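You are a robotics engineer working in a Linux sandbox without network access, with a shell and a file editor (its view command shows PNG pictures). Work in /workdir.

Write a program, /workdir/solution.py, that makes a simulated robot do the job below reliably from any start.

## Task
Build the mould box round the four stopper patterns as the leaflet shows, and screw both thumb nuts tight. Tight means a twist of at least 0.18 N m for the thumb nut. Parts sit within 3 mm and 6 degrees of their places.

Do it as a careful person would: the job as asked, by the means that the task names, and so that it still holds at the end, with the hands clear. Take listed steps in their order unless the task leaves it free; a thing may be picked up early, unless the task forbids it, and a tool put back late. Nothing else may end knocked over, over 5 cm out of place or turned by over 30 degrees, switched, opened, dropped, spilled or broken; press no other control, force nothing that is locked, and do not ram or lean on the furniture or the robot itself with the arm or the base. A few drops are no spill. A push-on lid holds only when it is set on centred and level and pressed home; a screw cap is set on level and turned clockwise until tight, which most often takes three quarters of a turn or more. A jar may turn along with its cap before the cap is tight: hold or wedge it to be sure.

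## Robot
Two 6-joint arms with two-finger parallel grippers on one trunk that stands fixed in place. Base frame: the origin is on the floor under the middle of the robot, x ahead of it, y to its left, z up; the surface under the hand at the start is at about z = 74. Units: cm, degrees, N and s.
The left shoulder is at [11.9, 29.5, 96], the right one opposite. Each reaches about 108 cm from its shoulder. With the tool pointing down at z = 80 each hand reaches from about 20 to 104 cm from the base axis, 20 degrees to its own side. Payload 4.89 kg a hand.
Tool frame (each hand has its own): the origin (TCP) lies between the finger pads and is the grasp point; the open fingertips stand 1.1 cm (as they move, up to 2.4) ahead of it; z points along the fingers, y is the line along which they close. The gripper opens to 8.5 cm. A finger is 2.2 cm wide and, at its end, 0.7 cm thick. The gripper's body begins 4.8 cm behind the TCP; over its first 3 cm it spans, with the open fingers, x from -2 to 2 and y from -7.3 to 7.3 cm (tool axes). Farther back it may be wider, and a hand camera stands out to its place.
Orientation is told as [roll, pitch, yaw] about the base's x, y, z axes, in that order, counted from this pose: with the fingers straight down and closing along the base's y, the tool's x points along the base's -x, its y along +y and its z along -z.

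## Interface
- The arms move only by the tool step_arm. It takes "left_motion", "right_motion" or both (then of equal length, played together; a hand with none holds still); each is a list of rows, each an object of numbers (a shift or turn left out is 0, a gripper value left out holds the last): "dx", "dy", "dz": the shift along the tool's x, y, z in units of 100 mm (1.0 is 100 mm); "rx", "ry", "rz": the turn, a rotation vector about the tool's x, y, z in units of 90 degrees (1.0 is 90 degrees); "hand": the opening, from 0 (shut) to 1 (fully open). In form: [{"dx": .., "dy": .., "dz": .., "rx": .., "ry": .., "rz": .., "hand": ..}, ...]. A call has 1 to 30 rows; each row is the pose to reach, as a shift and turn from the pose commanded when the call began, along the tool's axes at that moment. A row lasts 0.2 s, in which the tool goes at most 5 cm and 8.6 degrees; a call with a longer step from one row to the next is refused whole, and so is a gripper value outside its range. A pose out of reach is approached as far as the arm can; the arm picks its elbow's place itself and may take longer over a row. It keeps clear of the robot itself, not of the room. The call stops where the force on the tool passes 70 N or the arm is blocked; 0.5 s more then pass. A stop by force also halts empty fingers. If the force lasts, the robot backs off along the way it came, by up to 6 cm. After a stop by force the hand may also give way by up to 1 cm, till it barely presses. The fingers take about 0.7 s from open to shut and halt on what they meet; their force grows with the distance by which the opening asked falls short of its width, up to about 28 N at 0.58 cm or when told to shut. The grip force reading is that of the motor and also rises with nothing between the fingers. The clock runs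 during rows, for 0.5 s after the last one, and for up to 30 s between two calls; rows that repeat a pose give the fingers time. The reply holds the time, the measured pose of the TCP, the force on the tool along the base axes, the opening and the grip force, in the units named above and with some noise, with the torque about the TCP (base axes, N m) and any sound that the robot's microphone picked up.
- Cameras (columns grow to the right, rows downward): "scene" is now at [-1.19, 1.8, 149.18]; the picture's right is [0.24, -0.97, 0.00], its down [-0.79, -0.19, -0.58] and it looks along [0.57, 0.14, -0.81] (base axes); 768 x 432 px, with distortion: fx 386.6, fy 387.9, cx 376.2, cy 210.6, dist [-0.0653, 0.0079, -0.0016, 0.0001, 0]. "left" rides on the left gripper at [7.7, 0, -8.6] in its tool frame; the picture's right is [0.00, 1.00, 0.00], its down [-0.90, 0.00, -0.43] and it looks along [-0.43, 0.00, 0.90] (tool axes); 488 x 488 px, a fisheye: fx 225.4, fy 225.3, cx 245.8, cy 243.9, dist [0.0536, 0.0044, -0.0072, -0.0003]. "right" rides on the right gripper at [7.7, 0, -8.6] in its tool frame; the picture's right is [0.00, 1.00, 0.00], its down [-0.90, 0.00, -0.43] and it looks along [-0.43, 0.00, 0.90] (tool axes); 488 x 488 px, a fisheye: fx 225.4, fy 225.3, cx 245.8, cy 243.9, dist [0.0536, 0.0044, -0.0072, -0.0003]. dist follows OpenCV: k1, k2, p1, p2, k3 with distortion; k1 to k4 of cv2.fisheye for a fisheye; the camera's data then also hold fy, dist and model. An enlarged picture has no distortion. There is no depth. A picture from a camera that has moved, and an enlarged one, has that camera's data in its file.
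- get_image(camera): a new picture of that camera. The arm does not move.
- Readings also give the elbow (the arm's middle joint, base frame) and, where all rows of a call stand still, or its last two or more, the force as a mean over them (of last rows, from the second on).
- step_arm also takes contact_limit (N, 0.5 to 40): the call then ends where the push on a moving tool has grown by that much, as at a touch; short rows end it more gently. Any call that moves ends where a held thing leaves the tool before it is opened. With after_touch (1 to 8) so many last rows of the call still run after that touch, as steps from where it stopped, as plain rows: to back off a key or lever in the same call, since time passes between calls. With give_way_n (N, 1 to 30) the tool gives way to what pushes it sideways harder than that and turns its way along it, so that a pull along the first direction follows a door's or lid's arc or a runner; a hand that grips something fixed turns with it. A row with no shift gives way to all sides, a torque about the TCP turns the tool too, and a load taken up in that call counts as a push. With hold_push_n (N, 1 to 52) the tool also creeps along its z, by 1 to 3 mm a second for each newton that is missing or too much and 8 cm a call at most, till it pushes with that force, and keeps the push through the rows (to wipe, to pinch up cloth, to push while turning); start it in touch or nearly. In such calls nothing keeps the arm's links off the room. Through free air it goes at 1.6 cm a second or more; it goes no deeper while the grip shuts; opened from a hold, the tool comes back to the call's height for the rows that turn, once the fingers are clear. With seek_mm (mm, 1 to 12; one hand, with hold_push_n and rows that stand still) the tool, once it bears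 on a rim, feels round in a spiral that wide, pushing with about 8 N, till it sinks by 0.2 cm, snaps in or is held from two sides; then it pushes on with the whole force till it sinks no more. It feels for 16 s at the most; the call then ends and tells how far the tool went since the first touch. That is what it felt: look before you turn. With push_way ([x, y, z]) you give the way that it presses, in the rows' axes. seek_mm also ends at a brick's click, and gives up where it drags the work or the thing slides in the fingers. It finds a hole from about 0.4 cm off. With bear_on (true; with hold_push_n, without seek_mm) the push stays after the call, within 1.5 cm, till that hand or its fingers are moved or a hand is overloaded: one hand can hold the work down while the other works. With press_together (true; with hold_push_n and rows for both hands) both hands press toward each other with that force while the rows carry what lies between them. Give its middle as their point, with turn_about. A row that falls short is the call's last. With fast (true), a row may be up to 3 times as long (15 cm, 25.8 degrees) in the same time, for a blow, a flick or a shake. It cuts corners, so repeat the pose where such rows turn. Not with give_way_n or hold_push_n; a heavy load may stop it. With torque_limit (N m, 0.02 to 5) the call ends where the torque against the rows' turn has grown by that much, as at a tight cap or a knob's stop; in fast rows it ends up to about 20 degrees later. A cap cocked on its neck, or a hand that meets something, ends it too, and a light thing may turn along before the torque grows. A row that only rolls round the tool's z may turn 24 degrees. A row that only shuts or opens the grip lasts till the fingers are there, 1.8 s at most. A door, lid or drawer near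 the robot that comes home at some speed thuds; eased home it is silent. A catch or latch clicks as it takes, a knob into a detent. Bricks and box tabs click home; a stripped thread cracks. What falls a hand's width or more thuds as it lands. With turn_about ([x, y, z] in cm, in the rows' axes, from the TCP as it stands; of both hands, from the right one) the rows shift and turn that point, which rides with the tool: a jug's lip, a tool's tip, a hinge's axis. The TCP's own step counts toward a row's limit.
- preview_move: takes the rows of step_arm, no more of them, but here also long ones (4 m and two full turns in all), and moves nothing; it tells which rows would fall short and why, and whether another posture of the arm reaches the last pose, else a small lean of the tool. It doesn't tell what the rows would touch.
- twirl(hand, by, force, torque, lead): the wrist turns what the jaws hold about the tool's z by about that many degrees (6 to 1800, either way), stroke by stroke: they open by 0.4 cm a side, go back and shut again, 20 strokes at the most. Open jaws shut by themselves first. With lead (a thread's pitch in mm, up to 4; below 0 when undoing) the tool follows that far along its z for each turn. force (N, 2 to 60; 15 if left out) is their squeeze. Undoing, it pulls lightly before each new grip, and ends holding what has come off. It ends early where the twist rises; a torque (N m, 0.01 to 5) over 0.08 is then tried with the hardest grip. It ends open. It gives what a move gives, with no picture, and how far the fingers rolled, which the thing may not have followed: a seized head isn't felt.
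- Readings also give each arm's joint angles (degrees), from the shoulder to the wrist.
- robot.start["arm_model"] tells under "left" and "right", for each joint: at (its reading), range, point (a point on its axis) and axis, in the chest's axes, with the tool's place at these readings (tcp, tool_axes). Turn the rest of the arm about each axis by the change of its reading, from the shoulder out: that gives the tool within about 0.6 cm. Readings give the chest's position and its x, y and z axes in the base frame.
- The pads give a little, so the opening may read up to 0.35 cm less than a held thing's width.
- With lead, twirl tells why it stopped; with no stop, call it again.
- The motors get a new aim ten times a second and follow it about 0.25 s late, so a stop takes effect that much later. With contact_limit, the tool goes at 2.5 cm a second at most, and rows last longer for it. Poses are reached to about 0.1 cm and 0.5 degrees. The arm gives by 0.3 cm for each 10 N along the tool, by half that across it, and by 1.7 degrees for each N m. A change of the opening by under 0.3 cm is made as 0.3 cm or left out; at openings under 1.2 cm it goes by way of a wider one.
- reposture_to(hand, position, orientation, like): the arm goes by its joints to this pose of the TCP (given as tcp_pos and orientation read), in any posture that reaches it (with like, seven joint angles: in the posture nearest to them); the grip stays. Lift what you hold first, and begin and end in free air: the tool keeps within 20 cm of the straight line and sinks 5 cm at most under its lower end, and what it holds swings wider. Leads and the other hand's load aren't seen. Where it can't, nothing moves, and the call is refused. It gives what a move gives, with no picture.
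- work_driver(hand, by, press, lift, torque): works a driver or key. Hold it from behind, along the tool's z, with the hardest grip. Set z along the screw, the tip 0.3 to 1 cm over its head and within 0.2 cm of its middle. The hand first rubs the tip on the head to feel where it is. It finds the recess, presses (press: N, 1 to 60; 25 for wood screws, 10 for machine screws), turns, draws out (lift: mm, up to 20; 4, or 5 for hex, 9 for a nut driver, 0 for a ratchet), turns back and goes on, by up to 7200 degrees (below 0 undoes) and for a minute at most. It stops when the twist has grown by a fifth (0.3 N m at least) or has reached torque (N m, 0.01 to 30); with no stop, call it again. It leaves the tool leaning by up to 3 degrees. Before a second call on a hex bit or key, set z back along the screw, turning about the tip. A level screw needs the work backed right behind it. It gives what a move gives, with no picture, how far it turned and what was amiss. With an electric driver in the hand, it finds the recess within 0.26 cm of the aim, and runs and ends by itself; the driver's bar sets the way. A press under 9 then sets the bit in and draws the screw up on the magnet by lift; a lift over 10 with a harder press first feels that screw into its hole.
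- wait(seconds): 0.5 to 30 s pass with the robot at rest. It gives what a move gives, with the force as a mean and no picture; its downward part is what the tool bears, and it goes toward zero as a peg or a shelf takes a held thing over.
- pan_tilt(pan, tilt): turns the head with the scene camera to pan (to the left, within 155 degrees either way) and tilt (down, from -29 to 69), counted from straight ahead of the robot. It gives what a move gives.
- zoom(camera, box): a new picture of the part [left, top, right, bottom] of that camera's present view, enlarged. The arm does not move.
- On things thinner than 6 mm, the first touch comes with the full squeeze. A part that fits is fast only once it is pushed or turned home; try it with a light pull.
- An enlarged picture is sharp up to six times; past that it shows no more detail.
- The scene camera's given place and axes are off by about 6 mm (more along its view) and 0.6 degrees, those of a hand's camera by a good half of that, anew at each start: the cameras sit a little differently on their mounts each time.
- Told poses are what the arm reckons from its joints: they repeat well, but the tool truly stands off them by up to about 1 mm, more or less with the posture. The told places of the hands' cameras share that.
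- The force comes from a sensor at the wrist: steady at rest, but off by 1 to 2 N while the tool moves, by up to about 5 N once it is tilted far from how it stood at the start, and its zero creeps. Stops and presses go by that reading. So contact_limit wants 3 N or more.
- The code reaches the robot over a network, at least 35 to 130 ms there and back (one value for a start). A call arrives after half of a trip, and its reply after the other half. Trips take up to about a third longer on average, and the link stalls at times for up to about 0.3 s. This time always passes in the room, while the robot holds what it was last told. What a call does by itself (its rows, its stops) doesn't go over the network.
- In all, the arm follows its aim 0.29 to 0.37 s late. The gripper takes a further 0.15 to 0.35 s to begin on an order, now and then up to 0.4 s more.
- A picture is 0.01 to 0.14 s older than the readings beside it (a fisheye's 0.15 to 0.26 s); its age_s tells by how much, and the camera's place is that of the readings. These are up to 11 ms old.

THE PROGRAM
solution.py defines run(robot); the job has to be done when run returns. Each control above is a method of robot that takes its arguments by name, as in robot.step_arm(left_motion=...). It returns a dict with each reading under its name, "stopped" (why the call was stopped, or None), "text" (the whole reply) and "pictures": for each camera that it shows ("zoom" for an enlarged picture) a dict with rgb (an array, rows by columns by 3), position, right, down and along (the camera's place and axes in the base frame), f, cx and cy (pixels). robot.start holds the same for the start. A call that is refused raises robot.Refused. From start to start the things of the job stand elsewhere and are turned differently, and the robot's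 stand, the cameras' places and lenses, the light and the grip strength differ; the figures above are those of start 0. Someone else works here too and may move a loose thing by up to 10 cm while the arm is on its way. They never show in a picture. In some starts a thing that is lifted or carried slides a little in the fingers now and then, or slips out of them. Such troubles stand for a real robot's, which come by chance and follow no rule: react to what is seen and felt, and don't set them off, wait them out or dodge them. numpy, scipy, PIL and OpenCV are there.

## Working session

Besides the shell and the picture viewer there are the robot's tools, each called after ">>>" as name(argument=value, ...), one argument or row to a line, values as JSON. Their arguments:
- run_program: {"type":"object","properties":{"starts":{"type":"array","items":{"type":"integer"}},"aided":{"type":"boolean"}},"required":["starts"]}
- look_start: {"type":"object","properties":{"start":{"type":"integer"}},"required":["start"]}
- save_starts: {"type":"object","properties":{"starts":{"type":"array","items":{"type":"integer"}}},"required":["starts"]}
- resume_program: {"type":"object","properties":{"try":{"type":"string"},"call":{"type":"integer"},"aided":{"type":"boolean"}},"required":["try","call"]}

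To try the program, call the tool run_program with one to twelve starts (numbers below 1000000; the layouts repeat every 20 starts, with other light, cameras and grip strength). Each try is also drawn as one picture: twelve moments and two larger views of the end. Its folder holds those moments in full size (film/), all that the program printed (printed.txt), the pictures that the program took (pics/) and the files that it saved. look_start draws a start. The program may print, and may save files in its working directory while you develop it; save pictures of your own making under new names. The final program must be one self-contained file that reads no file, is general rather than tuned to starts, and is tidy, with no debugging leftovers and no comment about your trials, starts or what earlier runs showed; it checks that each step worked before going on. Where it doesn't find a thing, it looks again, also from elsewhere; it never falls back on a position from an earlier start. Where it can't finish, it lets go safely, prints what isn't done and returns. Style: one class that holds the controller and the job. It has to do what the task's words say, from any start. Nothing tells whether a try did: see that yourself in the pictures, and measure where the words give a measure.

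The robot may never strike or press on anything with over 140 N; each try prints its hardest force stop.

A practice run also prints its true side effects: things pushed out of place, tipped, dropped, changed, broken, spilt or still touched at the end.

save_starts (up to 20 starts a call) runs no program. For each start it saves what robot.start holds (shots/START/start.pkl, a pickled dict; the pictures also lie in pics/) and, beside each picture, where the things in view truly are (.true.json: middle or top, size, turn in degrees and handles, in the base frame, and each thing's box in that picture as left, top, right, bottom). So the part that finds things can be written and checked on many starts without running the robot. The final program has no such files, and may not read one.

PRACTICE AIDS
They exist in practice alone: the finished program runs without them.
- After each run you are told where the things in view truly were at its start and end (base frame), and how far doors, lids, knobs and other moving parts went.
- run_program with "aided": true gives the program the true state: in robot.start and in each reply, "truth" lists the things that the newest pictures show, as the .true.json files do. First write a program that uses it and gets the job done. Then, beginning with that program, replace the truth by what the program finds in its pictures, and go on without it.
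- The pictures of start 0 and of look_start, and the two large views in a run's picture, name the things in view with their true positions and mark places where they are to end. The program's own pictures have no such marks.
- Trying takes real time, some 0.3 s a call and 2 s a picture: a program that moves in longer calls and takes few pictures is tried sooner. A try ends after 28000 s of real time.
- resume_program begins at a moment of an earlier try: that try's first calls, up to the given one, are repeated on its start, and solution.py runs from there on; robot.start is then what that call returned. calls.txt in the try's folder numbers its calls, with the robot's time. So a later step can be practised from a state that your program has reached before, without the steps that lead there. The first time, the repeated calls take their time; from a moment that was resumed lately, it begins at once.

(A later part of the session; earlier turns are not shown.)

```bash
cd /workdir; cat src/a_core.py | head -420
```

```text
"""Builds the mould box of the leaflet with two arms and their hand cameras.

Lengths are in cm and angles in degrees. A pose is a 4 x 4 matrix. A part's own
frame has its origin in the middle of its foot and z upward, as it is built in.
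"""
from collections import Counter
from functools import lru_cache
from itertools import combinations, product, takewhile
from types import SimpleNamespace

import cv2
import numpy as np
from scipy import ndimage
from scipy.optimize import least_squares
from scipy.spatial import ConvexHull
from scipy.spatial.transform import Rotation

# ---------------------------------------------------------------------- geometry

UP = np.array([0.0, 0.0, 1.0])
TOOL_DOWN = np.diag([-1.0, 1.0, -1.0])


def turn(vector):
    return Rotation.from_rotvec(np.asarray(vector, float), degrees=True).as_matrix()


def turn_vector(matrix):
    return Rotation.from_matrix(matrix[:3, :3]).as_rotvec(degrees=True)


def pose(place=(0, 0, 0), axes=np.eye(3)):
    matrix = np.eye(4)
    matrix[:3, :3], matrix[:3, 3] = axes, place
    return matrix


def upright(x, y, z, yaw=0.0):
    return pose((x, y, z), turn((0, 0, yaw)))


def nudge(step):
    """The pose of a shift (first three numbers) and a rotation vector (last three)."""
    return pose(step[:3], turn(step[3:]))


def step_of(frame):
    return np.r_[frame[:3, 3], turn_vector(frame)]


def raised(frame, height):
    return pose(height * UP) @ frame


def inverse(frame):
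    return pose(-frame[:3, :3].T @ frame[:3, 3], frame[:3, :3].T)


def carry(frame, points):
    return np.asarray(points, float) @ frame[:3, :3].T + frame[:3, 3]


def yaw_of(frame):
    return np.degrees(np.arctan2(frame[1, 0], frame[0, 0]))


def tilt_of(frame):
    return np.degrees(np.arccos(np.clip(frame[2, 2], -1, 1)))


def wrap(angle, period=360.0):
    return (angle + period / 2) % period - period / 2


def gap(first, second):
    """The distance of two poses, seen from above."""
    return float(np.hypot(*(first[:2, 3] - second[:2, 3])))


def circle(radius, z, x=0.0, y=0.0, count=40):
    angle = np.linspace(0, 2 * np.pi, count, endpoint=False)
    return np.c_[x + radius * np.cos(angle), y + radius * np.sin(angle), np.full(count, z)]


def rectangle(half_x, half_y, z, x=0.0, y=0.0):
    return np.array([(x + i * half_x, y + j * half_y, z)
                     for i, j in ((1, 1), (-1, 1), (-1, -1), (1, -1))], float)


def lathe(profile, x=0.0, y=0.0, count=40):
    """The corners of a convex body of revolution, from its (radius, z) profile."""
    return np.vstack([circle(radius, z, x, y, count) for radius, z in profile])


def block(half_x, half_y, low, high, x=0.0, y=0.0, bevel=0.0):
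    levels = [(0, low), (0, high)] if not bevel else [
        (bevel, low), (0, low + bevel), (0, high - bevel), (bevel, high)]
    return np.vstack([rectangle(half_x - cut, half_y - cut, z, x, y) for cut, z in levels])


# ---------------------------------------------------------------------- the kit

TABLE = 74.0
DECK = 1.8                          # the top of the base plate, over its foot
QUARTERS = ((1, 1), (-1, 1), (-1, -1), (1, -1))
RING_X = (-5.1, -1.7, 1.7, 5.1)
DOME_PINS = [(3.4 * i, 2.72 * j) for i, j in QUARTERS]
POCKET_X, POCKET_Y, POCKET_DEPTH = 8.5, 4.2, 1.0
POCKETS = [(POCKET_X * i, POCKET_Y * j) for i, j in QUARTERS]
STUD_X, STUD_TOP = 11.2, 9.7
WALL_HEIGHT, BAR_HEIGHT = 6.0, 1.0
SHANK = lathe([(1.06, 0), (1.06, 1.9)])


def shape(name, colour, solids, marks=(), fold=0, foot=0.0, pinch=(0, 0, 0)):
    """A kind of part, made of convex solids and of closed lines on its top faces.

    After fold degrees it looks the same again (0 if round), and it is laid out foot cm over
    the table. pinch tells how wide it is where it is gripped, how high up that is, and how
    far the fingertips reach past there."""
    corners = np.vstack(solids)
    return SimpleNamespace(name=name, colour=colour, solids=solids, marks=list(marks), fold=fold, foot=foot,
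                           width=pinch[0], waist=pinch[1], bite=pinch[2],
                           half=np.abs(corners[:, :2]).max(0), height=corners[:, 2].max())


def octagon(profile):
    return lathe(profile, count=8) @ turn((0, 0, 22.5))


PLATE = shape("base plate", "white", [block(12.785, 6.78, DECK - 0.01, DECK)], fold=180, marks=(
    [circle(1.33, DECK, x) for x in RING_X] + [rectangle(1.15, 1.15, DECK, x, y) for x, y in POCKETS]))
STUDS = shape("studs", "white", [lathe([(0.3, DECK), (0.3, STUD_TOP)], i * STUD_X, count=12) for i in (-1, 1)])
PATTERNS = {
    "red": shape("ball pattern", "red", pinch=(2.72, 3.05, 1.1), solids=[SHANK, lathe(
        [(1.38 * np.sin(a), 3.05 + 1.38 * np.cos(a)) for a in np.linspace(0.05, 2.6, 16)])]),
    "yellow": shape("faceted pattern", "yellow", pinch=(2.6, 3.05, 1.1), fold=45, marks=[octagon([(0.71, 4.45)])],
                    solids=[SHANK, octagon([(1.0, 1.9), (1.43, 2.53), (1.43, 3.59), (0.71, 4.45)])]),
    "green": shape("pointed pattern", "green", pinch=(2.62, 2.7, 1.1), solids=[SHANK, lathe(
        [(1.0, 1.9), (1.23, 2.15), (1.32, 2.6), (1.2, 3.2), (0.95, 3.8), (0.18, 5.03)])]),
    "blue": shape("drum pattern", "blue", pinch=(2.68, 2.8, 1.1), solids=[SHANK, lathe(
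        [(1.06, 1.85), (1.35, 2.0), (1.35, 3.52), (1.16, 3.91)])]),
}
DOME = shape("locating dome", "yellow", pinch=(1.38, 0.75, 0.45), solids=[lathe(
    [(0.68, 0)] + [(0.68 * np.cos(a), 1.19 + 0.58 * np.sin(a)) for a in np.linspace(0, 1.5, 7)])])
POST = shape("corner post", "black", pinch=(2.0, 5.7, 1.2), fold=90, solids=[block(0.53, 0.53, 0, 6.8)] + [
    block(0.375, 0.375, 0, 6.75, 0.625 * i, 0.625 * j) for i, j in QUARTERS])
LONG_WALL = shape("long wall", "white", [block(7.91, 0.205, 0, WALL_HEIGHT)], pinch=(0.4, 4.9, 1.1),
                  marks=[rectangle(7.91, 0.205, WALL_HEIGHT)], fold=180, foot=0.5)
SHORT_WALL = shape("short wall", "white", [block(3.61, 0.205, 0, WALL_HEIGHT)], pinch=(0.4, 5.3, 0.7),
                   marks=[rectangle(3.61, 0.205, WALL_HEIGHT)], fold=180, foot=0.5)
BAR = shape("clamp bar", "blue", [block(12.79, 1.405, 0, BAR_HEIGHT)], pinch=(2.8, 0.5, 0.8), fold=180, foot=1.2,
            marks=[circle(0.7, BAR_HEIGHT)] + [circle(0.48, BAR_HEIGHT, i * STUD_X) for i in (-1, 1)])
NUT = shape("thumb nut", "yellow", pinch=(2.72, 0.9, 0.55), marks=[circle(0.44, 1.39)], solids=[
    lathe([(0.75, 0), (0.75, 0.39)]), lathe([(1.41, 0.39), (1.41, 1.32), (1.34, 1.39)])])
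FUNNEL = shape("funnel", "orange", pinch=(4.38, 3.75, 1.0), marks=[circle(2.07, 4.24)], solids=[
    lathe([(0.51, 0), (0.51, 1.3)]), lathe([(0.7, 1.3), (2.2, 3.23), (2.2, 4.24)])])
RACK = shape("rack", "table", [block(10.0, 6.4, 0, 1.9)], fold=180)
LOOSE_KINDS = [BAR, LONG_WALL, SHORT_WALL, FUNNEL, *PATTERNS.values(), NUT, POST, DOME]


def make_seats(colours):
    """The places on the plate in the leaflet's order, given the colours of its rings.

    A seat's pose is that of the gripped part, with the fingers closing along its y. It may
    be turned by the turns. The part is caught depth cm over it, the hand keeps aside of
    the part's axis by that much along the plate's y, and it may lean if it is roomy."""
    def seat(kind, x, y, z, depth, yaw=0.0, turns=(0, 180), aside=0.0, roomy=False):
        return SimpleNamespace(kind=kind, pose=upright(x, y, z, yaw), depth=depth, turns=turns,
                               aside=aside, roomy=roomy, filled=False)

    rim = DECK + WALL_HEIGHT
    top = rim + BAR_HEIGHT
    return ([seat(PATTERNS[colour], x, 0, DECK, 1.05, 22.5 * (colour == "yellow"))
             for colour, x in zip(colours, RING_X)]
            + [seat(DOME, x, y, DECK, 0.7, 90, aside=0.4 * np.sign(y)) for x, y in DOME_PINS]
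            + [seat(POST, x, y, DECK - POCKET_DEPTH, POCKET_DEPTH, turns=range(0, 360, 90)) for x, y in POCKETS]
            + [seat(LONG_WALL, 0, i * POCKET_Y, DECK, WALL_HEIGHT, roomy=True) for i in (-1, 1)]
            + [seat(SHORT_WALL, i * POCKET_X, 0, DECK, WALL_HEIGHT, 90, roomy=True) for i in (-1, 1)]
            + [seat(BAR, 0, 0, rim, STUD_TOP - rim, roomy=True)]
            + [seat(NUT, i * STUD_X, 0, top, STUD_TOP - top, turns=range(0, 360, 30)) for i in (-1, 1)]
            + [seat(FUNNEL, 0, 0, top - 1.3, 1.3, turns=range(0, 360, 30), roomy=True)])


# ---------------------------------------------------------------------- the arms

SIDES = {"left": 1, "right": -1}
WIDE_OPEN = 8.5
MOUNT = pose((7.68, 0, -8.555), turn((0, -25.54, 0)) @ turn((0, 0, 90)))     # a hand's camera, as told


def tip_reach(opening):
    """How far the fingertips stand ahead of the TCP."""
    return float(np.interp(opening, (0.5, 1.45, 2.65, 4.43, 6.05, 8.53), (2.44, 2.42, 2.38, 2.19, 1.87, 1.07)))


def finger_solids(opening):
    """Pads, their backs and the linkages, in the tool frame."""
    tip, inner, solids = tip_reach(opening), opening / 2, []
    for side in (-1, 1):
        linkage = [(1.5, inner, tip - 3.8), (1.5, inner + 1.4, tip - 3.7), (1.3, inner + 3.3, tip - 4.3),
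                   (1.9, inner / 2, -3.6), (1.3, 7.0, -7.0), (1.5, 6.8, -8.2), (2.0, 0.5, -8.2)]
        solids += [block(1.1, 0.35, tip - 3.8, tip, y=side * (inner + 0.35)),
                   block(0.8, 0.35, tip - 4.2, tip - 0.6, y=side * (inner + 1.05)),
                   np.array([(i * x, side * y, z) for x, y, z in linkage for i in (-1, 1)])]
    return solids


PALM = block(1.5, 2.0, -8.0, -4.6)
HAND_BODY = [PALM, lathe([(3.8, -22.0), (3.8, -10.0)], count=12),
             block(1.3, 1.8, -12.0, -8.2, x=-4.3), block(1.8, 1.4, -12.0, -8.2, x=8.1)]


def edge_points(solid, spacing=1.0):
    """Points along the edges of a convex solid."""
    edges = {tuple(sorted(pair)) for face in ConvexHull(solid).simplices for pair in combinations(face, 2)}
    points = np.vstack([np.linspace(solid[i], solid[j], int(np.linalg.norm(solid[i] - solid[j]) / spacing) + 2)
                        for i, j in edges])
    return points[np.unique(np.round(points / (0.6 * spacing)), axis=0, return_index=True)[1]]


@lru_cache(maxsize=None)
def hand_points(opening):
    return np.vstack([edge_points(solid, 0.9) for solid in finger_solids(opening)]
                     + [edge_points(solid, 2.5) for solid in HAND_BODY])


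def hand_pose(place, yaw, lean=0.0):
    """The tool pointing down, with its fingertips swung ahead about their closing line by lean."""
    return pose(place, turn((0, 0, yaw)) @ turn((0, -lean, 0)) @ TOOL_DOWN)


def posture(side, tool):
    """How the arm stands with the tool at a pose: what is left of its reach and of its wrist's
    roll, the tool's yaw counted on from the arm's heading, and the wrist's joints."""
    shoulder = np.array([6.0, 42.0 * SIDES[side], 96.0])
    wrist = tool[:3, 3] - 24.2 * tool[:3, 2]
    out = wrist - shoulder
    heading = np.arctan2(out[1], out[0]) + SIDES[side] * np.arcsin(13.4 / max(np.hypot(*out[:2]), 13.4))
    across = np.array([-np.sin(heading), np.cos(heading), 0.0])
    link = np.cross(tool[:3, 2], across)
    link /= np.linalg.norm(link)
    forearm = wrist - 10 * link + 13.4 * SIDES[side] * across
    span = np.linalg.norm(forearm - shoulder)
    roll = np.degrees(np.arccos(np.clip(-link @ tool[:3, 0], -1, 1)))
    twist = wrap(np.degrees(np.arctan2(-tool[0, 1], tool[1, 1]) - heading))
    return SimpleNamespace(reach=min(81.7 - span, span - 21), roll=175 - max(roll, abs(twist)),
                           yaw=np.degrees(heading) + twist, joints=np.array([wrist, wrist - 10 * link, forearm]))


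def reachable(side, tool):
    arm = posture(side, tool)
    return arm.reach > 1.0 and arm.roll > 8


def strain(side, tool):
    """A cost that rises as the arm nears its limits or reaches across to the other side."""
    arm = posture(side, tool)
    return (2 * ramp(arm.reach, 8, 1) + ramp(arm.roll, 60, 8) + 0.2 * ramp(arm.roll, 175, 60)
            + 3 * ramp(tool[1, 3] * SIDES[side], 0, -45))


def crowding(room):
    """A cost that rises as the room round the hand shrinks."""
    return float(np.interp(room, (-3, 0, 0.4, 1.0, 2.0), (60, 25, 8, 1.5, 0)))


def pulled_in(side, tool):
    """The pose, shifted toward the shoulder as far as the arm's reach calls for."""
    inward = np.array([6.0, 42.0 * SIDES[side], tool[2, 3]]) - tool[:3, 3]
    for _ in range(4):
        short = 0.9 - posture(side, tool).reach
        if short < 0.01 or np.linalg.norm(inward) < 50:
            break
        tool = pose(short * inward / np.linalg.norm(inward)) @ tool
    return tool


def between(side, start, goal, stride=4.0):
    """Poses from start to goal, a row apart, that keep the wrist's roll within its range."""
    yaws = [posture(side, tool).yaw for tool in (start, goal)]
    swings = [turn_vector(turn((0, 0, -yaw)) @ tool[:3, :3] @ TOOL_DOWN) for yaw, tool in zip(yaws, (start, goal))]
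    shift, swing = goal[:3, 3] - start[:3, 3], swings[1] - swings[0]
    count = int(max(np.linalg.norm(shift) / stride, np.hypot(yaws[1] - yaws[0], np.linalg.norm(swing)) / 7.8)) + 1
    return [pose(start[:3, 3] + share * shift, turn((0, 0, yaws[0] + share * (yaws[1] - yaws[0])))
                 @ turn(swings[0] + share * swing) @ TOOL_DOWN) for share in np.arange(1, count + 1) / count]


def route(side, start, goal, z, back):
    """Poses that go up to the level z, across (back cm nearer to the robot) and down to the goal."""
    high = [raised(tool, max(z - tool[2, 3], 0)) for tool in (start, goal)]
    near = [pose((-np.clip(tool[0, 3] - 60, 0, back), 0, 0)) @ tool for tool in high]
    corners = [start, high[0], near[0], near[1], high[1], goal]
    return [pulled_in(side, tool) for first, second in zip(corners, corners[1:])
            if second is goal or not np.allclose(first, second) for tool in between(side, first, second)]


def pinch_pose(kind, lean, aside=0.0):
    """The tool's pose in the frame of a part that it grips."""
    corner = 0.7 * np.clip(lean / 30, -1, 1)
    pad = np.array([corner + aside, 0, tip_reach(kind.width) - kind.bite])
    return hand_pose((0, 0, kind.waist), 0, lean) @ pose(-pad)


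# ---------------------------------------------------------------------- pictures


def ramp(value, start, end):
    return np.clip((value - start) / (end - start), 0, 1)


def table_tone(rgb):
    """The table's log colour in a picture, or None where little of the table shows."""
    log = np.log(cv2.blur(rgb, (5, 5))[::4, ::4] + 6.0).reshape(-1, 3)
    red, blue = log[:, 0] - log[:, 1], log[:, 2] - log[:, 1]
    brown = (red > 0.06) & (red < 0.45) & (blue < -0.06) & (blue > -0.4) & (log[:, 1] > 3.7)
    brown &= np.abs(red + blue) < 0.14
    if brown.mean() < 0.25:
        return None
    return np.array([np.median(channel[brown]) for channel in (red, blue, log[:, 1])])


def roughness(image):
    return np.sqrt(np.maximum(cv2.blur(image * image, (5, 5)) - cv2.blur(image, (5, 5)) ** 2, 0))


def dip(view, image):
    """How far each pixel lies below what is round it, for spots as small as the parts."""
    size = int(np.clip(4.5 * view.focal / max(view.told[2, 3] - TABLE - 8, 8), 15, 400))
    return cv2.morphologyEx(image, cv2.MORPH_BLACKHAT, np.ones((size, size), np.uint8))


def colour_score(view, colour):
    """How well each pixel has the colour, from 0 to 1, judged against the table's tone."""
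    if colour not in view.scores:
        red, blue, light = view.tones
        warmth, edge = red - blue, red - 0.32 + 0.17 * blue
        view.scores[colour] = {
            "red": lambda: ramp(red, 0.4, 0.65) * ramp(blue, -0.55, -0.35) * ramp(blue, 0.3, 0.15),
            "green": lambda: ramp(red, -0.05, -0.3) * ramp(blue, -0.05, -0.2),
            "blue": lambda: ramp(blue, 0.2, 0.36) * ramp(red, 0.1, -0.05),
            "orange": lambda: ramp(edge, -0.08, 0.02) * ramp(blue, -0.25, -0.45),
            "yellow": lambda: ramp(edge, 0.04, -0.04) * ramp(red, -0.25, -0.1) * np.maximum(
                ramp(blue, -0.45, -0.7), ramp(blue, -0.2, -0.3) * ramp(light, 0.65, 0.8)),
            "black": lambda: (ramp(np.hypot(red, blue), 0.5, 0.35)
                              * np.maximum(ramp(light, -0.45, -0.8), ramp(warmth, 0.2, 0.1) * ramp(light, 0.25, 0.05))
                              * ramp(dip(view, cv2.blur(light + 1.5 * warmth, (3, 3))), 0.3, 0.6)),
            "white": lambda: (ramp(np.hypot(red, blue), 0.24, 0.14) * ramp(light, -0.5, -0.25)),
            "table": lambda: (ramp(warmth, 0.08, 0.14) * ramp(warmth, 0.62, 0.54)
                              * ramp(np.abs(red + blue), 0.12, 0.08)
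                              * ramp(light, -0.9, -0.7) * ramp(light, 0.5, 0.4) * ramp(roughness(light), 0.13, 0.08)),
        }[colour]().astype(np.float32)
    return view.scores[colour]


def project(view, points):
    local = carry(view.sight, points)
    return view.focal * local[..., :2] / np.maximum(local[..., 2:], 1.0) + view.centre


def point_at(view, pixel, z):
    """Where a pixel's ray meets the level z."""
    camera = inverse(view.sight)
    ray = camera[:3, :3] @ np.r_[(np.asarray(pixel) - view.centre) / view.focal, 1.0]
    return camera[:3, 3] + ray * (z - camera[2, 3]) / min(ray[2], -1e-3)


def paint(mask, outlines):
    for outline in outlines:
        hull = cv2.convexHull(np.clip(outline, -2e4, 2e4).astype(np.float32))
        cv2.fillConvexPoly(mask, np.round(hull[:, 0] * 16).astype(np.int32), 1, shift=4)
    return mask


def cover(view, solids):
    """The pixels that the solids (base frame) cover, with a small rim."""
    outlines = [project(view, solid) for solid in solids if carry(view.sight, solid)[:, 2].min() > 1]
    rim = 2 * int(1.5 + view.focal / 300) + 1
    return cv2.dilate(paint(np.zeros(view.free.shape, np.uint8), outlines), np.ones((rim, rim)))


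def hide(view, solids):
    """The view with the solids masked out as well."""
    return SimpleNamespace(**{**vars(view), "free": view.free * (1 - cover(view, solids))})


def pick_pixels(image, pixels):
    pixels = np.asarray(pixels, np.float32)
    return cv2.remap(image, pixels[..., 0], pixels[..., 1], cv2.INTER_LINEAR)


def match(view, kind, frame, slack):
    """Slides the part's silhouette over its colour, by up to slack cm.

    Gives how well it fills the silhouette and no more (1 at best) and the shifted pose,
    or None where too little of the place shows."""
    middle = carry(frame, (0, 0, kind.height / 2))
    depth = carry(view.sight, middle)[2]
    if depth < 4:
        return None
    shrink = min(1.0, 16 * depth / view.focal)
    per_cm = shrink * view.focal / depth
    outlines = [project(view, carry(frame, solid)) * shrink for solid in kind.solids]
    rim, room = int(0.45 * per_cm + 1.5), int(slack * per_cm + 1)
    low = np.floor(np.vstack(outlines).min(0)) - rim - 1
    size = (np.ceil(np.vstack(outlines).max(0)) + rim + 2 - low).astype(int)
    if size.max() > 1500 or (low + size < 0).any() or (low > shrink * np.array(view.free.shape[::-1])).any():
        return None
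    inside = paint(np.zeros(size[::-1], np.uint8), [outline - low for outline in outlines])
    around = cv2.dilate(inside, cv2.getStructuringElement(cv2.MORPH_ELLIPSE, (2 * rim + 1,) * 2)) - inside
    warp = np.array([[shrink, 0, room - low[0]], [0, shrink, room - low[1]]])
    score, free = (cv2.warpAffine(image, warp, tuple(int(n) for n in size + 2 * room))
                   for image in (colour_score(view, kind.colour), view.free))
    means, shown = [], []
    for region in (inside.astype(np.float32), around.astype(np.float32)):
        seen = cv2.matchTemplate(free, region, cv2.TM_CCORR)
        means.append(cv2.matchTemplate(score * free, region, cv2.TM_CCORR) / np.maximum(seen, 1))
        shown.append(seen / region.sum())
    if shown[0][room, room] < 0.55 or shown[1][room, room] < 0.25:
        return None
```

```bash
cd /workdir; sed -n 420,750p src/a_core.py
```

```text
        return None
    quality = np.where((shown[0] > 0.5) & (shown[1] > 0.2), means[0] - 1.8 * means[1], -1)
    row, column = np.unravel_index(quality.argmax(), quality.shape)
    pixel = project(view, middle) + np.array([column - room, row - room]) / shrink
    return float(quality.max()), pose(point_at(view, pixel, middle[2]) - middle) @ frame


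def along_loop(loop, flat, spacing):
    """Evenly spread points of a closed line and the normals of its picture there."""
    ahead = np.roll(flat, -1, 0) - flat
    length = np.linalg.norm(ahead, axis=1) + 1e-9
    marks = np.arange(spacing / 2, min(length.sum(), 6000), spacing)
    starts = np.cumsum(length) - length
    leg = np.searchsorted(starts, marks, side="right") - 1
    share = ((marks - starts[leg]) / length[leg])[:, None]
    normal = ahead[leg][:, ::-1] * (1, -1) / length[leg, None]
    return loop[leg] * (1 - share) + np.roll(loop, -1, 0)[leg] * share, normal


def trace(view, kind, frame, spacing=4.0):
    """The points of a part where the view shows an edge, their normals in the picture,
    and whether each lies on the silhouette (its normal then points outward)."""
    flats = [project(view, carry(frame, solid)) for solid in kind.solids]
    hulls = [cv2.convexHull(flat.astype(np.float32), returnPoints=False)[:, 0] for flat in flats]
    found = []
    for index, (solid, flat, hull) in enumerate(zip(kind.solids, flats, hulls)):
        points, normals = along_loop(solid[hull], flat[hull], spacing)
        pixels, keep = project(view, carry(frame, points)), np.ones(len(points), bool)
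        for other in set(range(len(flats))) - {index}:
            corners = flats[other][hulls[other]]
            outward = (np.roll(corners, -1, 0) - corners)[:, ::-1] * (1, -1)
            outward /= np.linalg.norm(outward, axis=1, keepdims=True) + 1e-9
            keep &= ((pixels + 1.5 * normals) @ outward.T - (corners * outward).sum(1)).max(1) > 1.0
        found.append((points[keep], normals[keep], np.ones(keep.sum(), bool)))
    if carry(inverse(view.sight @ frame), (0, 0, 0))[2] > kind.height:
        for mark in kind.marks:
            points, normals = along_loop(mark, project(view, carry(frame, mark)), spacing)
            found.append((points, normals, np.zeros(len(points), bool)))
    points, normals, outer = (np.concatenate(column) for column in zip(*found))
    shown = pick_pixels(view.free, project(view, carry(frame, points))[None])[0] > 0.99
    return points[shown], normals[shown], outer[shown]


def find_edges(view, kind, frame, radius):
    """Looks for each traced point's edge within radius pixels along its normal.

    Gives the points, the normals, the edges' pixels and a weight (0 where there is none)."""
    points, normals, outer = trace(view, kind, frame)
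    if len(points) < 4:
        return np.zeros((0, 3)), np.zeros((0, 2)), np.zeros((0, 2)), np.zeros(0)
    pixels = project(view, carry(frame, points))
    steps = np.arange(-radius - 3, radius + 3.1, 0.5)
    lines = pixels[:, None] + steps[:, None] * normals[:, None]
    tangents = normals[:, None, ::-1] * (1, -1)
    root = np.sqrt(sum(pick_pixels(view.rgb, lines + side * tangents) + 6.0 for side in (-1, 0, 1)) / 3 / view.light)
    colours = 2 * root - root.mean(2, keepdims=True)
    slope = np.linalg.norm(ndimage.gaussian_filter1d(colours, 1.5, axis=1, order=1), axis=2) * 2
    own = pick_pixels(colour_score(view, kind.colour), lines)
    drop = np.roll(own, 5, 1) - np.roll(own, -5, 1)
    merit = np.sqrt(slope) * np.where(outer[:, None], np.clip(0.35 + drop, 0.1, 1), 1)
    merit *= np.exp(-0.5 * (steps / (0.5 + radius)) ** 2) * (np.abs(steps) <= radius)
    merit *= (slope >= np.roll(slope, 1, 1)) & (slope >= np.roll(slope, -1, 1))
    merit *= pick_pixels(view.free, lines) > 0.99
    rows, best = np.arange(len(points)), np.clip(merit.argmax(1), 1, len(steps) - 2)
    before, peak, after = (slope[rows, best + i] for i in (-1, 0, 1))
    offset = steps[best] + 0.25 * np.clip((before - after) / (before - 2 * peak + after - 1e-9), -1, 1)
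    return points, normals, pixels + offset[:, None] * normals, ramp(peak, 0.012, 0.04) * (merit.max(1) > 0)


def fit(views, kind, frame, spread, search=0.25):
    """Pulls a part's pose onto the edges in the views.

    spread holds how far each of its six freedoms (own frame, about its middle) may be off,
    search how far the edges may be. Gives the pose and the share of edges that agree."""
    stiffness = 1 / np.maximum(np.asarray(spread, float), 1e-4) ** 2
    centre = pose((0, 0, kind.height / 2))
    total, current, support = np.zeros(6), frame, 0.0
    for share in (1.0, 0.6, 0.35, 0.2, 0.0, 0.0):
        sightings = []
        for view in views:
            depth = max(carry(view.sight, current[:3, 3])[2], 4.0)
            radius = max(2.5, share * search * view.focal / depth)
            sightings.append((view, radius, *find_edges(view, kind, current, radius)))
        for _ in range(3):
            curvature, pull, agreed = np.diag(stiffness), -stiffness * total, []
            for view, radius, points, normals, edges, weight in sightings:
                local = carry(view.sight @ current, points)
                miss = ((edges - project(view, carry(current, points))) * normals).sum(1)
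                towards = np.c_[normals, -(normals * local[:, :2]).sum(1) / local[:, 2]]
                towards = towards * view.focal / local[:, 2:] @ (view.sight @ current)[:3, :3]
                slope = np.c_[towards, np.radians(np.cross(points - centre[:3, 3], towards))]
                agreed.append((np.abs(miss) < 1.0 + view.focal / 1500) & (weight > 0))
                weight = weight / (1 + (3 * miss / radius) ** 2) / 4
                curvature = curvature + slope.T @ (slope * weight[:, None])
                pull = pull + slope.T @ (weight * miss)
            total = total + np.linalg.solve(curvature, pull)
            current = frame @ centre @ nudge(total) @ inverse(centre)
        agreed = np.concatenate(agreed)
        support = agreed.sum() / max(len(agreed), 25)
    return current, float(support)


def calibrate(groups, frame):
    """Finds from views of the base plate how the camera truly sits on its mount.

    Within a group of views only the wrist has rolled, so they share the arm's own small error.
    Gives the camera's correction, the plate's pose and the share of edges that agree."""
    sightings = []
    for group, views in enumerate(groups):
        for view in views:
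            seen, _ = fit([view], PLATE, frame, (1, 1, 0.5, 0, 0, 2), search=0.8)
            sightings.append((group, view, *find_edges(view, PLATE, seen, 2.5)))

    def misses(guess):
        found = []
        for group, view, points, normals, edges, weight in sightings:
            plate = pose(guess[9:].reshape(-1, 3)[group]) @ frame @ upright(*guess[6:8], 0, guess[8])
            trial = SimpleNamespace(sight=inverse(view.told @ nudge(guess[:6])), focal=view.focal, centre=view.centre)
            found.append(((edges - project(trial, carry(plate, points))) * normals).sum(1)[weight > 0.3])
        return np.concatenate(found)

    guess = np.zeros(9 + 3 * len(groups))
    for scale in (5.0, 0.4):
        guess = least_squares(lambda step: np.r_[scale * np.arcsinh(misses(step) / scale), 2 * step[:6],
                                                 15 * step[9:]], guess).x
    agreed = np.abs(misses(guess)) < 1.0
    calibrate.guess = guess  # DEV
    return guess[:6], frame @ upright(*guess[6:8], 0, guess[8]), agreed.sum() / max(len(agreed), 100)


def ring_colours(views, frame):
    """How well each ring of the plate (rows) shows each pattern's colour (columns)."""
    shares = np.zeros((len(RING_X), len(PATTERNS)))
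    for row, x in enumerate(RING_X):
        spots = [(view, project(view, carry(frame, circle(1.0, DECK, x)))[None]) for view in views]
        shown = sum(pick_pixels(view.free, spot).sum() for view, spot in spots)
        for column, colour in enumerate(PATTERNS):
            shares[row, column] = sum(pick_pixels(colour_score(view, colour) * view.free, spot).sum()
                                      for view, spot in spots) / max(shown, 20)
    return shares


def read_rings(views, frame):
    """The colours of the plate's rings, along its x."""
    colours = [list(PATTERNS)[column] for column in ring_colours(views, frame).argmax(1)]
    if len(set(colours)) < len(PATTERNS):
        raise LookupError("the rings of the base plate could not be told apart")
    return colours


# ---------------------------------------------------------------------- maps of the table

CELL = 0.3
MAP_X, MAP_Y = np.arange(18, 122, CELL), np.arange(-66, 80, CELL)
MAP_ORIGIN = np.array([MAP_X[0], MAP_Y[0]])
LEVELS = np.array([1.3, 2.3, 3.3, 4.7, 6.1, 7.1, 8.6, 9.8, 11, 13, 15, 17, 20, 23, 26, 29, 60])


def from_above(view, image, z):
    """A picture laid out on the map's cells as if all that it shows were at the level z."""
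    lens = np.array([[view.focal, 0, view.centre[0]], [0, view.focal, view.centre[1]], [0, 0, 1]])
    cells = np.array([[0, CELL, MAP_X[0]], [CELL, 0, MAP_Y[0]], [0, 0, z], [0, 0, 1]])
    warp = lens @ view.sight[:3] @ cells
    ahead = warp[2, 0] * np.arange(len(MAP_Y)) + warp[2, 1] * np.arange(len(MAP_X))[:, None] + warp[2, 2] > 1
    return ahead * cv2.warpPerspective(image, warp, (len(MAP_Y), len(MAP_X)),
                                       flags=cv2.INTER_LINEAR | cv2.WARP_INVERSE_MAP)


def colour_map(views, colour, levels):
    """For each cell, the share of the views that show the colour there at the levels."""
    total, count = np.zeros((2, len(MAP_X), len(MAP_Y)), np.float32)
    for view in views:
        for z in levels:
            total += from_above(view, colour_score(view, colour) * view.free, z)
            count += from_above(view, view.free, z)
    return total / np.maximum(count, 0.7 * len(levels))


def footprint(solids, margin=0.0):
    """The map's cells under the solids (base frame)."""
    mask = paint(np.zeros((len(MAP_X), len(MAP_Y)), np.uint8),
                 [((solid[:, :2] - MAP_ORIGIN) / CELL)[:, ::-1] for solid in solids])
    size = 2 * int(round(margin / CELL)) + 1
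    return cv2.dilate(mask, cv2.getStructuringElement(cv2.MORPH_ELLIPSE, (size, size))) > 0


def placed(kind, frame):
    return [carry(frame, solid) for solid in kind.solids]


def candidates(views, kind, count, where=None):
    """The upright poses on the table at which the views best show a part's colour and plan."""
    foot = TABLE + kind.foot
    evidence = colour_map(views, kind.colour, foot + kind.height * np.array([0.45, 0.7, 0.95]))
    half = int(np.hypot(*kind.half) / CELL + 5)
    best, best_yaw = np.full(evidence.shape, -1.0, np.float32), np.zeros(evidence.shape)
    for yaw in np.arange(0, 180, 2.5) if kind.fold == 180 else [0.0]:
        plan = [(solid[:, :2] / CELL + half)[:, ::-1] for solid in placed(kind, upright(0, 0, 0, yaw))]
        inside = paint(np.zeros((2 * half + 1,) * 2, np.uint8), plan)
        around = cv2.dilate(inside, np.ones((9, 9))) - cv2.dilate(inside, np.ones((3, 3)))
        response = cv2.filter2D(evidence, -1, (inside / inside.sum() - around / around.sum()).astype(np.float32))
        best_yaw[response > best] = yaw
        best = np.maximum(best, response)
    if where is not None:
        best[~where] = -1
    found = []
    while len(found) < count and best.max() > 0.1:
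        i, j = np.unravel_index(best.argmax(), best.shape)
        found.append(upright(MAP_X[i], MAP_Y[j], foot, best_yaw[i, j]))
        best[footprint(placed(kind, found[-1]), 1.0)] = -1
    return found


def confirm(views, kind, frame, slack=0.5):
    """How well the views together show the part near the pose, and the pose they agree on."""
    best = (0.0, frame)
    for yaw in {45: range(-18, 19, 9), 90: range(-45, 45, 15), 180: (-2, -1, 0, 1, 2)}.get(kind.fold, [0]):
        turned = frame @ upright(0, 0, 0, yaw)
        hits = sorted(filter(None, (match(view, kind, turned, slack) for view in views)), key=lambda hit: -hit[0])
        hits = hits[:int(np.ceil(0.75 * len(hits)))]
        if hits and np.mean([hit[0] for hit in hits]) > best[0]:
            place = np.median([hit[1][:3, 3] for hit in hits], axis=0)
            best = (float(np.mean([hit[0] for hit in hits])), pose(place, turned[:3, :3]))
    return best


def carve(views, known):
    """The height of what stands on the table besides the known solids.

    A place is empty down to the lowest level through which the views see the table. What
    hides the table up to its far edge is a leaflet that leans back, and then comes the wall."""
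    height = np.full((len(MAP_X), len(MAP_Y)), 8.5, np.float32)
    bare = [np.maximum(colour_score(view, "table"), cover(view, known)) * view.free for view in views]
    for z in (6.0, 4.6, 3.2, 2.2, 1.2, 0.0):
        clear = sum(from_above(view, image, TABLE + z) for view, image in zip(views, bare))
        seen = sum(from_above(view, view.free, TABLE + z) for view in views)
        height[clear > np.clip(0.35 * seen, 0.5, 2.2)] = z
    height = ndimage.grey_opening(height, 3)
    patches, _ = ndimage.label(ndimage.binary_opening(height == 0, np.ones((7, 7))))
    table = patches == np.bincount(patches[patches > 0]).argmax()
    far = np.where(table, MAP_X[:, None], -np.inf).max(0)
    behind = MAP_X[:, None] - np.maximum(far, 60)
    height = np.where(behind > 0, np.clip(2.6 * behind, 8.5, 29), height)
    height[MAP_X > np.percentile(far[far > 0], 85) + CELL] = 60
    return height


def relief(height, solids):
    """For each of the LEVELS, how far each cell is from anything that rises over the level below."""
    height = height.copy()
    for solid in solids:
        height[footprint([solid]) & (height < solid[:, 2].max() - TABLE)] = solid[:, 2].max() - TABLE
    return np.array([CELL * (cv2.distanceTransform((height <= level).astype(np.uint8), cv2.DIST_L2, 5) - 0.5)
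                     for level in np.r_[0.1, LEVELS[:-1]]])


def clearance(ranges, points):
    """How far each point keeps off the things in a relief."""
    rows, columns = np.clip(np.round((points[:, :2] - MAP_ORIGIN) / CELL), 0, np.subtract(ranges.shape[1:], 1)).astype(int).T
    return np.maximum(ranges[:, rows, columns], points[:, 2] - TABLE - LEVELS[:, None]).min(0)


def arm_clearance(ranges, side, tool, points):
    """How far the wrist and the points (tool frame) keep off the things in a relief."""
    return min(clearance(ranges, carry(tool, points)).min(), clearance(ranges, posture(side, tool).joints).min() - 6)


def best_route(ranges, side, start, goal, points):
    """The lowest route on which the points (tool frame) pass over all loose things and keep off the rest."""
    floor = max(TABLE + 11.4 - (points @ tool[2, :3]).min() for tool in (start, goal))
    routes = []
    for lift, back in product((0, 3, 7, 12, 18), (0, 8, 20)):
        path = route(side, start, goal, max(floor, min(start[2, 3], goal[2, 3])) + lift, back)
        rooms = np.array([arm_clearance(ranges, side, tool, points) for tool in path])
        routes.append((5 * (np.maximum(2.5 - rooms, 0) ** 3).sum() + lift / 10 + back / 10, path))
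        if rooms.min() > 2.0:
            break
    return min(routes, key=lambda option: option[0])[1]


def make_view(picture, tone, opening, correction):
    """A picture with its camera, its colours against the table's tone and the hand masked out."""
    told = camera_pose(picture)
    log = np.log(cv2.GaussianBlur(picture["rgb"].astype(np.float32), (0, 0), 0.9) + 6)
    tones = (log[..., 0] - log[..., 1] - float(tone[0]) + 0.19, log[..., 2] - log[..., 1] - float(tone[1]) - 0.18,
             log[..., 1] - float(tone[2]))
    view = SimpleNamespace(told=told, sight=inverse(told @ nudge(correction)), tool=told @ inverse(MOUNT),
                           focal=picture["f"], centre=np.array([picture["cx"], picture["cy"]]) - 0.5,
                           rgb=picture["rgb"], light=np.exp(tone[2]), tones=tones, scores={},
                           free=np.pad(np.ones(np.subtract(log.shape[:2], 4), np.float32), 2))
    return hide(view, [carry(view.tool, solid) for solid in finger_solids(opening) + [PALM]])


def camera_pose(picture):
    left, _, right = np.linalg.svd(np.array([picture[axis] for axis in ("right", "down", "along")]).T)
    return pose(picture["position"], left @ right)


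def find_parts(views, wanted, taken):
    """The loose parts that the views show outside the taken solids, the likeliest of each kind first."""
    bare = colour_map(views, "table", [TABLE])
    parts, where = [], ~footprint(taken, 0.5)
    for kind in LOOSE_KINDS:
        found = []
        for frame in candidates(views, kind, wanted[kind.name] + 6, where) if wanted[kind.name] else []:
            quality, frame = confirm(views, kind, frame)
            solids = placed(kind, frame)
            around = footprint(solids, 3.0) & ~footprint(solids, 1.0)
            quality *= 0.5 + 0.5 * ramp(bare[around].sum() / max(around.sum(), 1), 0.1, 0.45)
            if quality > 0.3:
                found.append(SimpleNamespace(kind=kind, pose=frame, quality=quality, misses=0))
        found.sort(key=lambda part: -part.quality)
        for part in found[:wanted[kind.name]]:
            where &= ~footprint(placed(kind, part.pose), 0.7)
            parts.append(part)
        for view in views:
            view.scores.pop(kind.colour, None)
    return parts


def find_rack(parts, last):
    """The pose of the rack, which holds two long walls in a row each and the short ones in a third."""
    long = [part.pose for part in parts if part.kind is LONG_WALL]
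    short = [part.pose for part in parts if part.kind is SHORT_WALL]
    if len(long) < 2 or not short:
        return last
    middle = min(long, key=lambda frame: gap(frame, short[0]))
    return pose((*middle[:2, 3], TABLE), middle[:3, :3])
```

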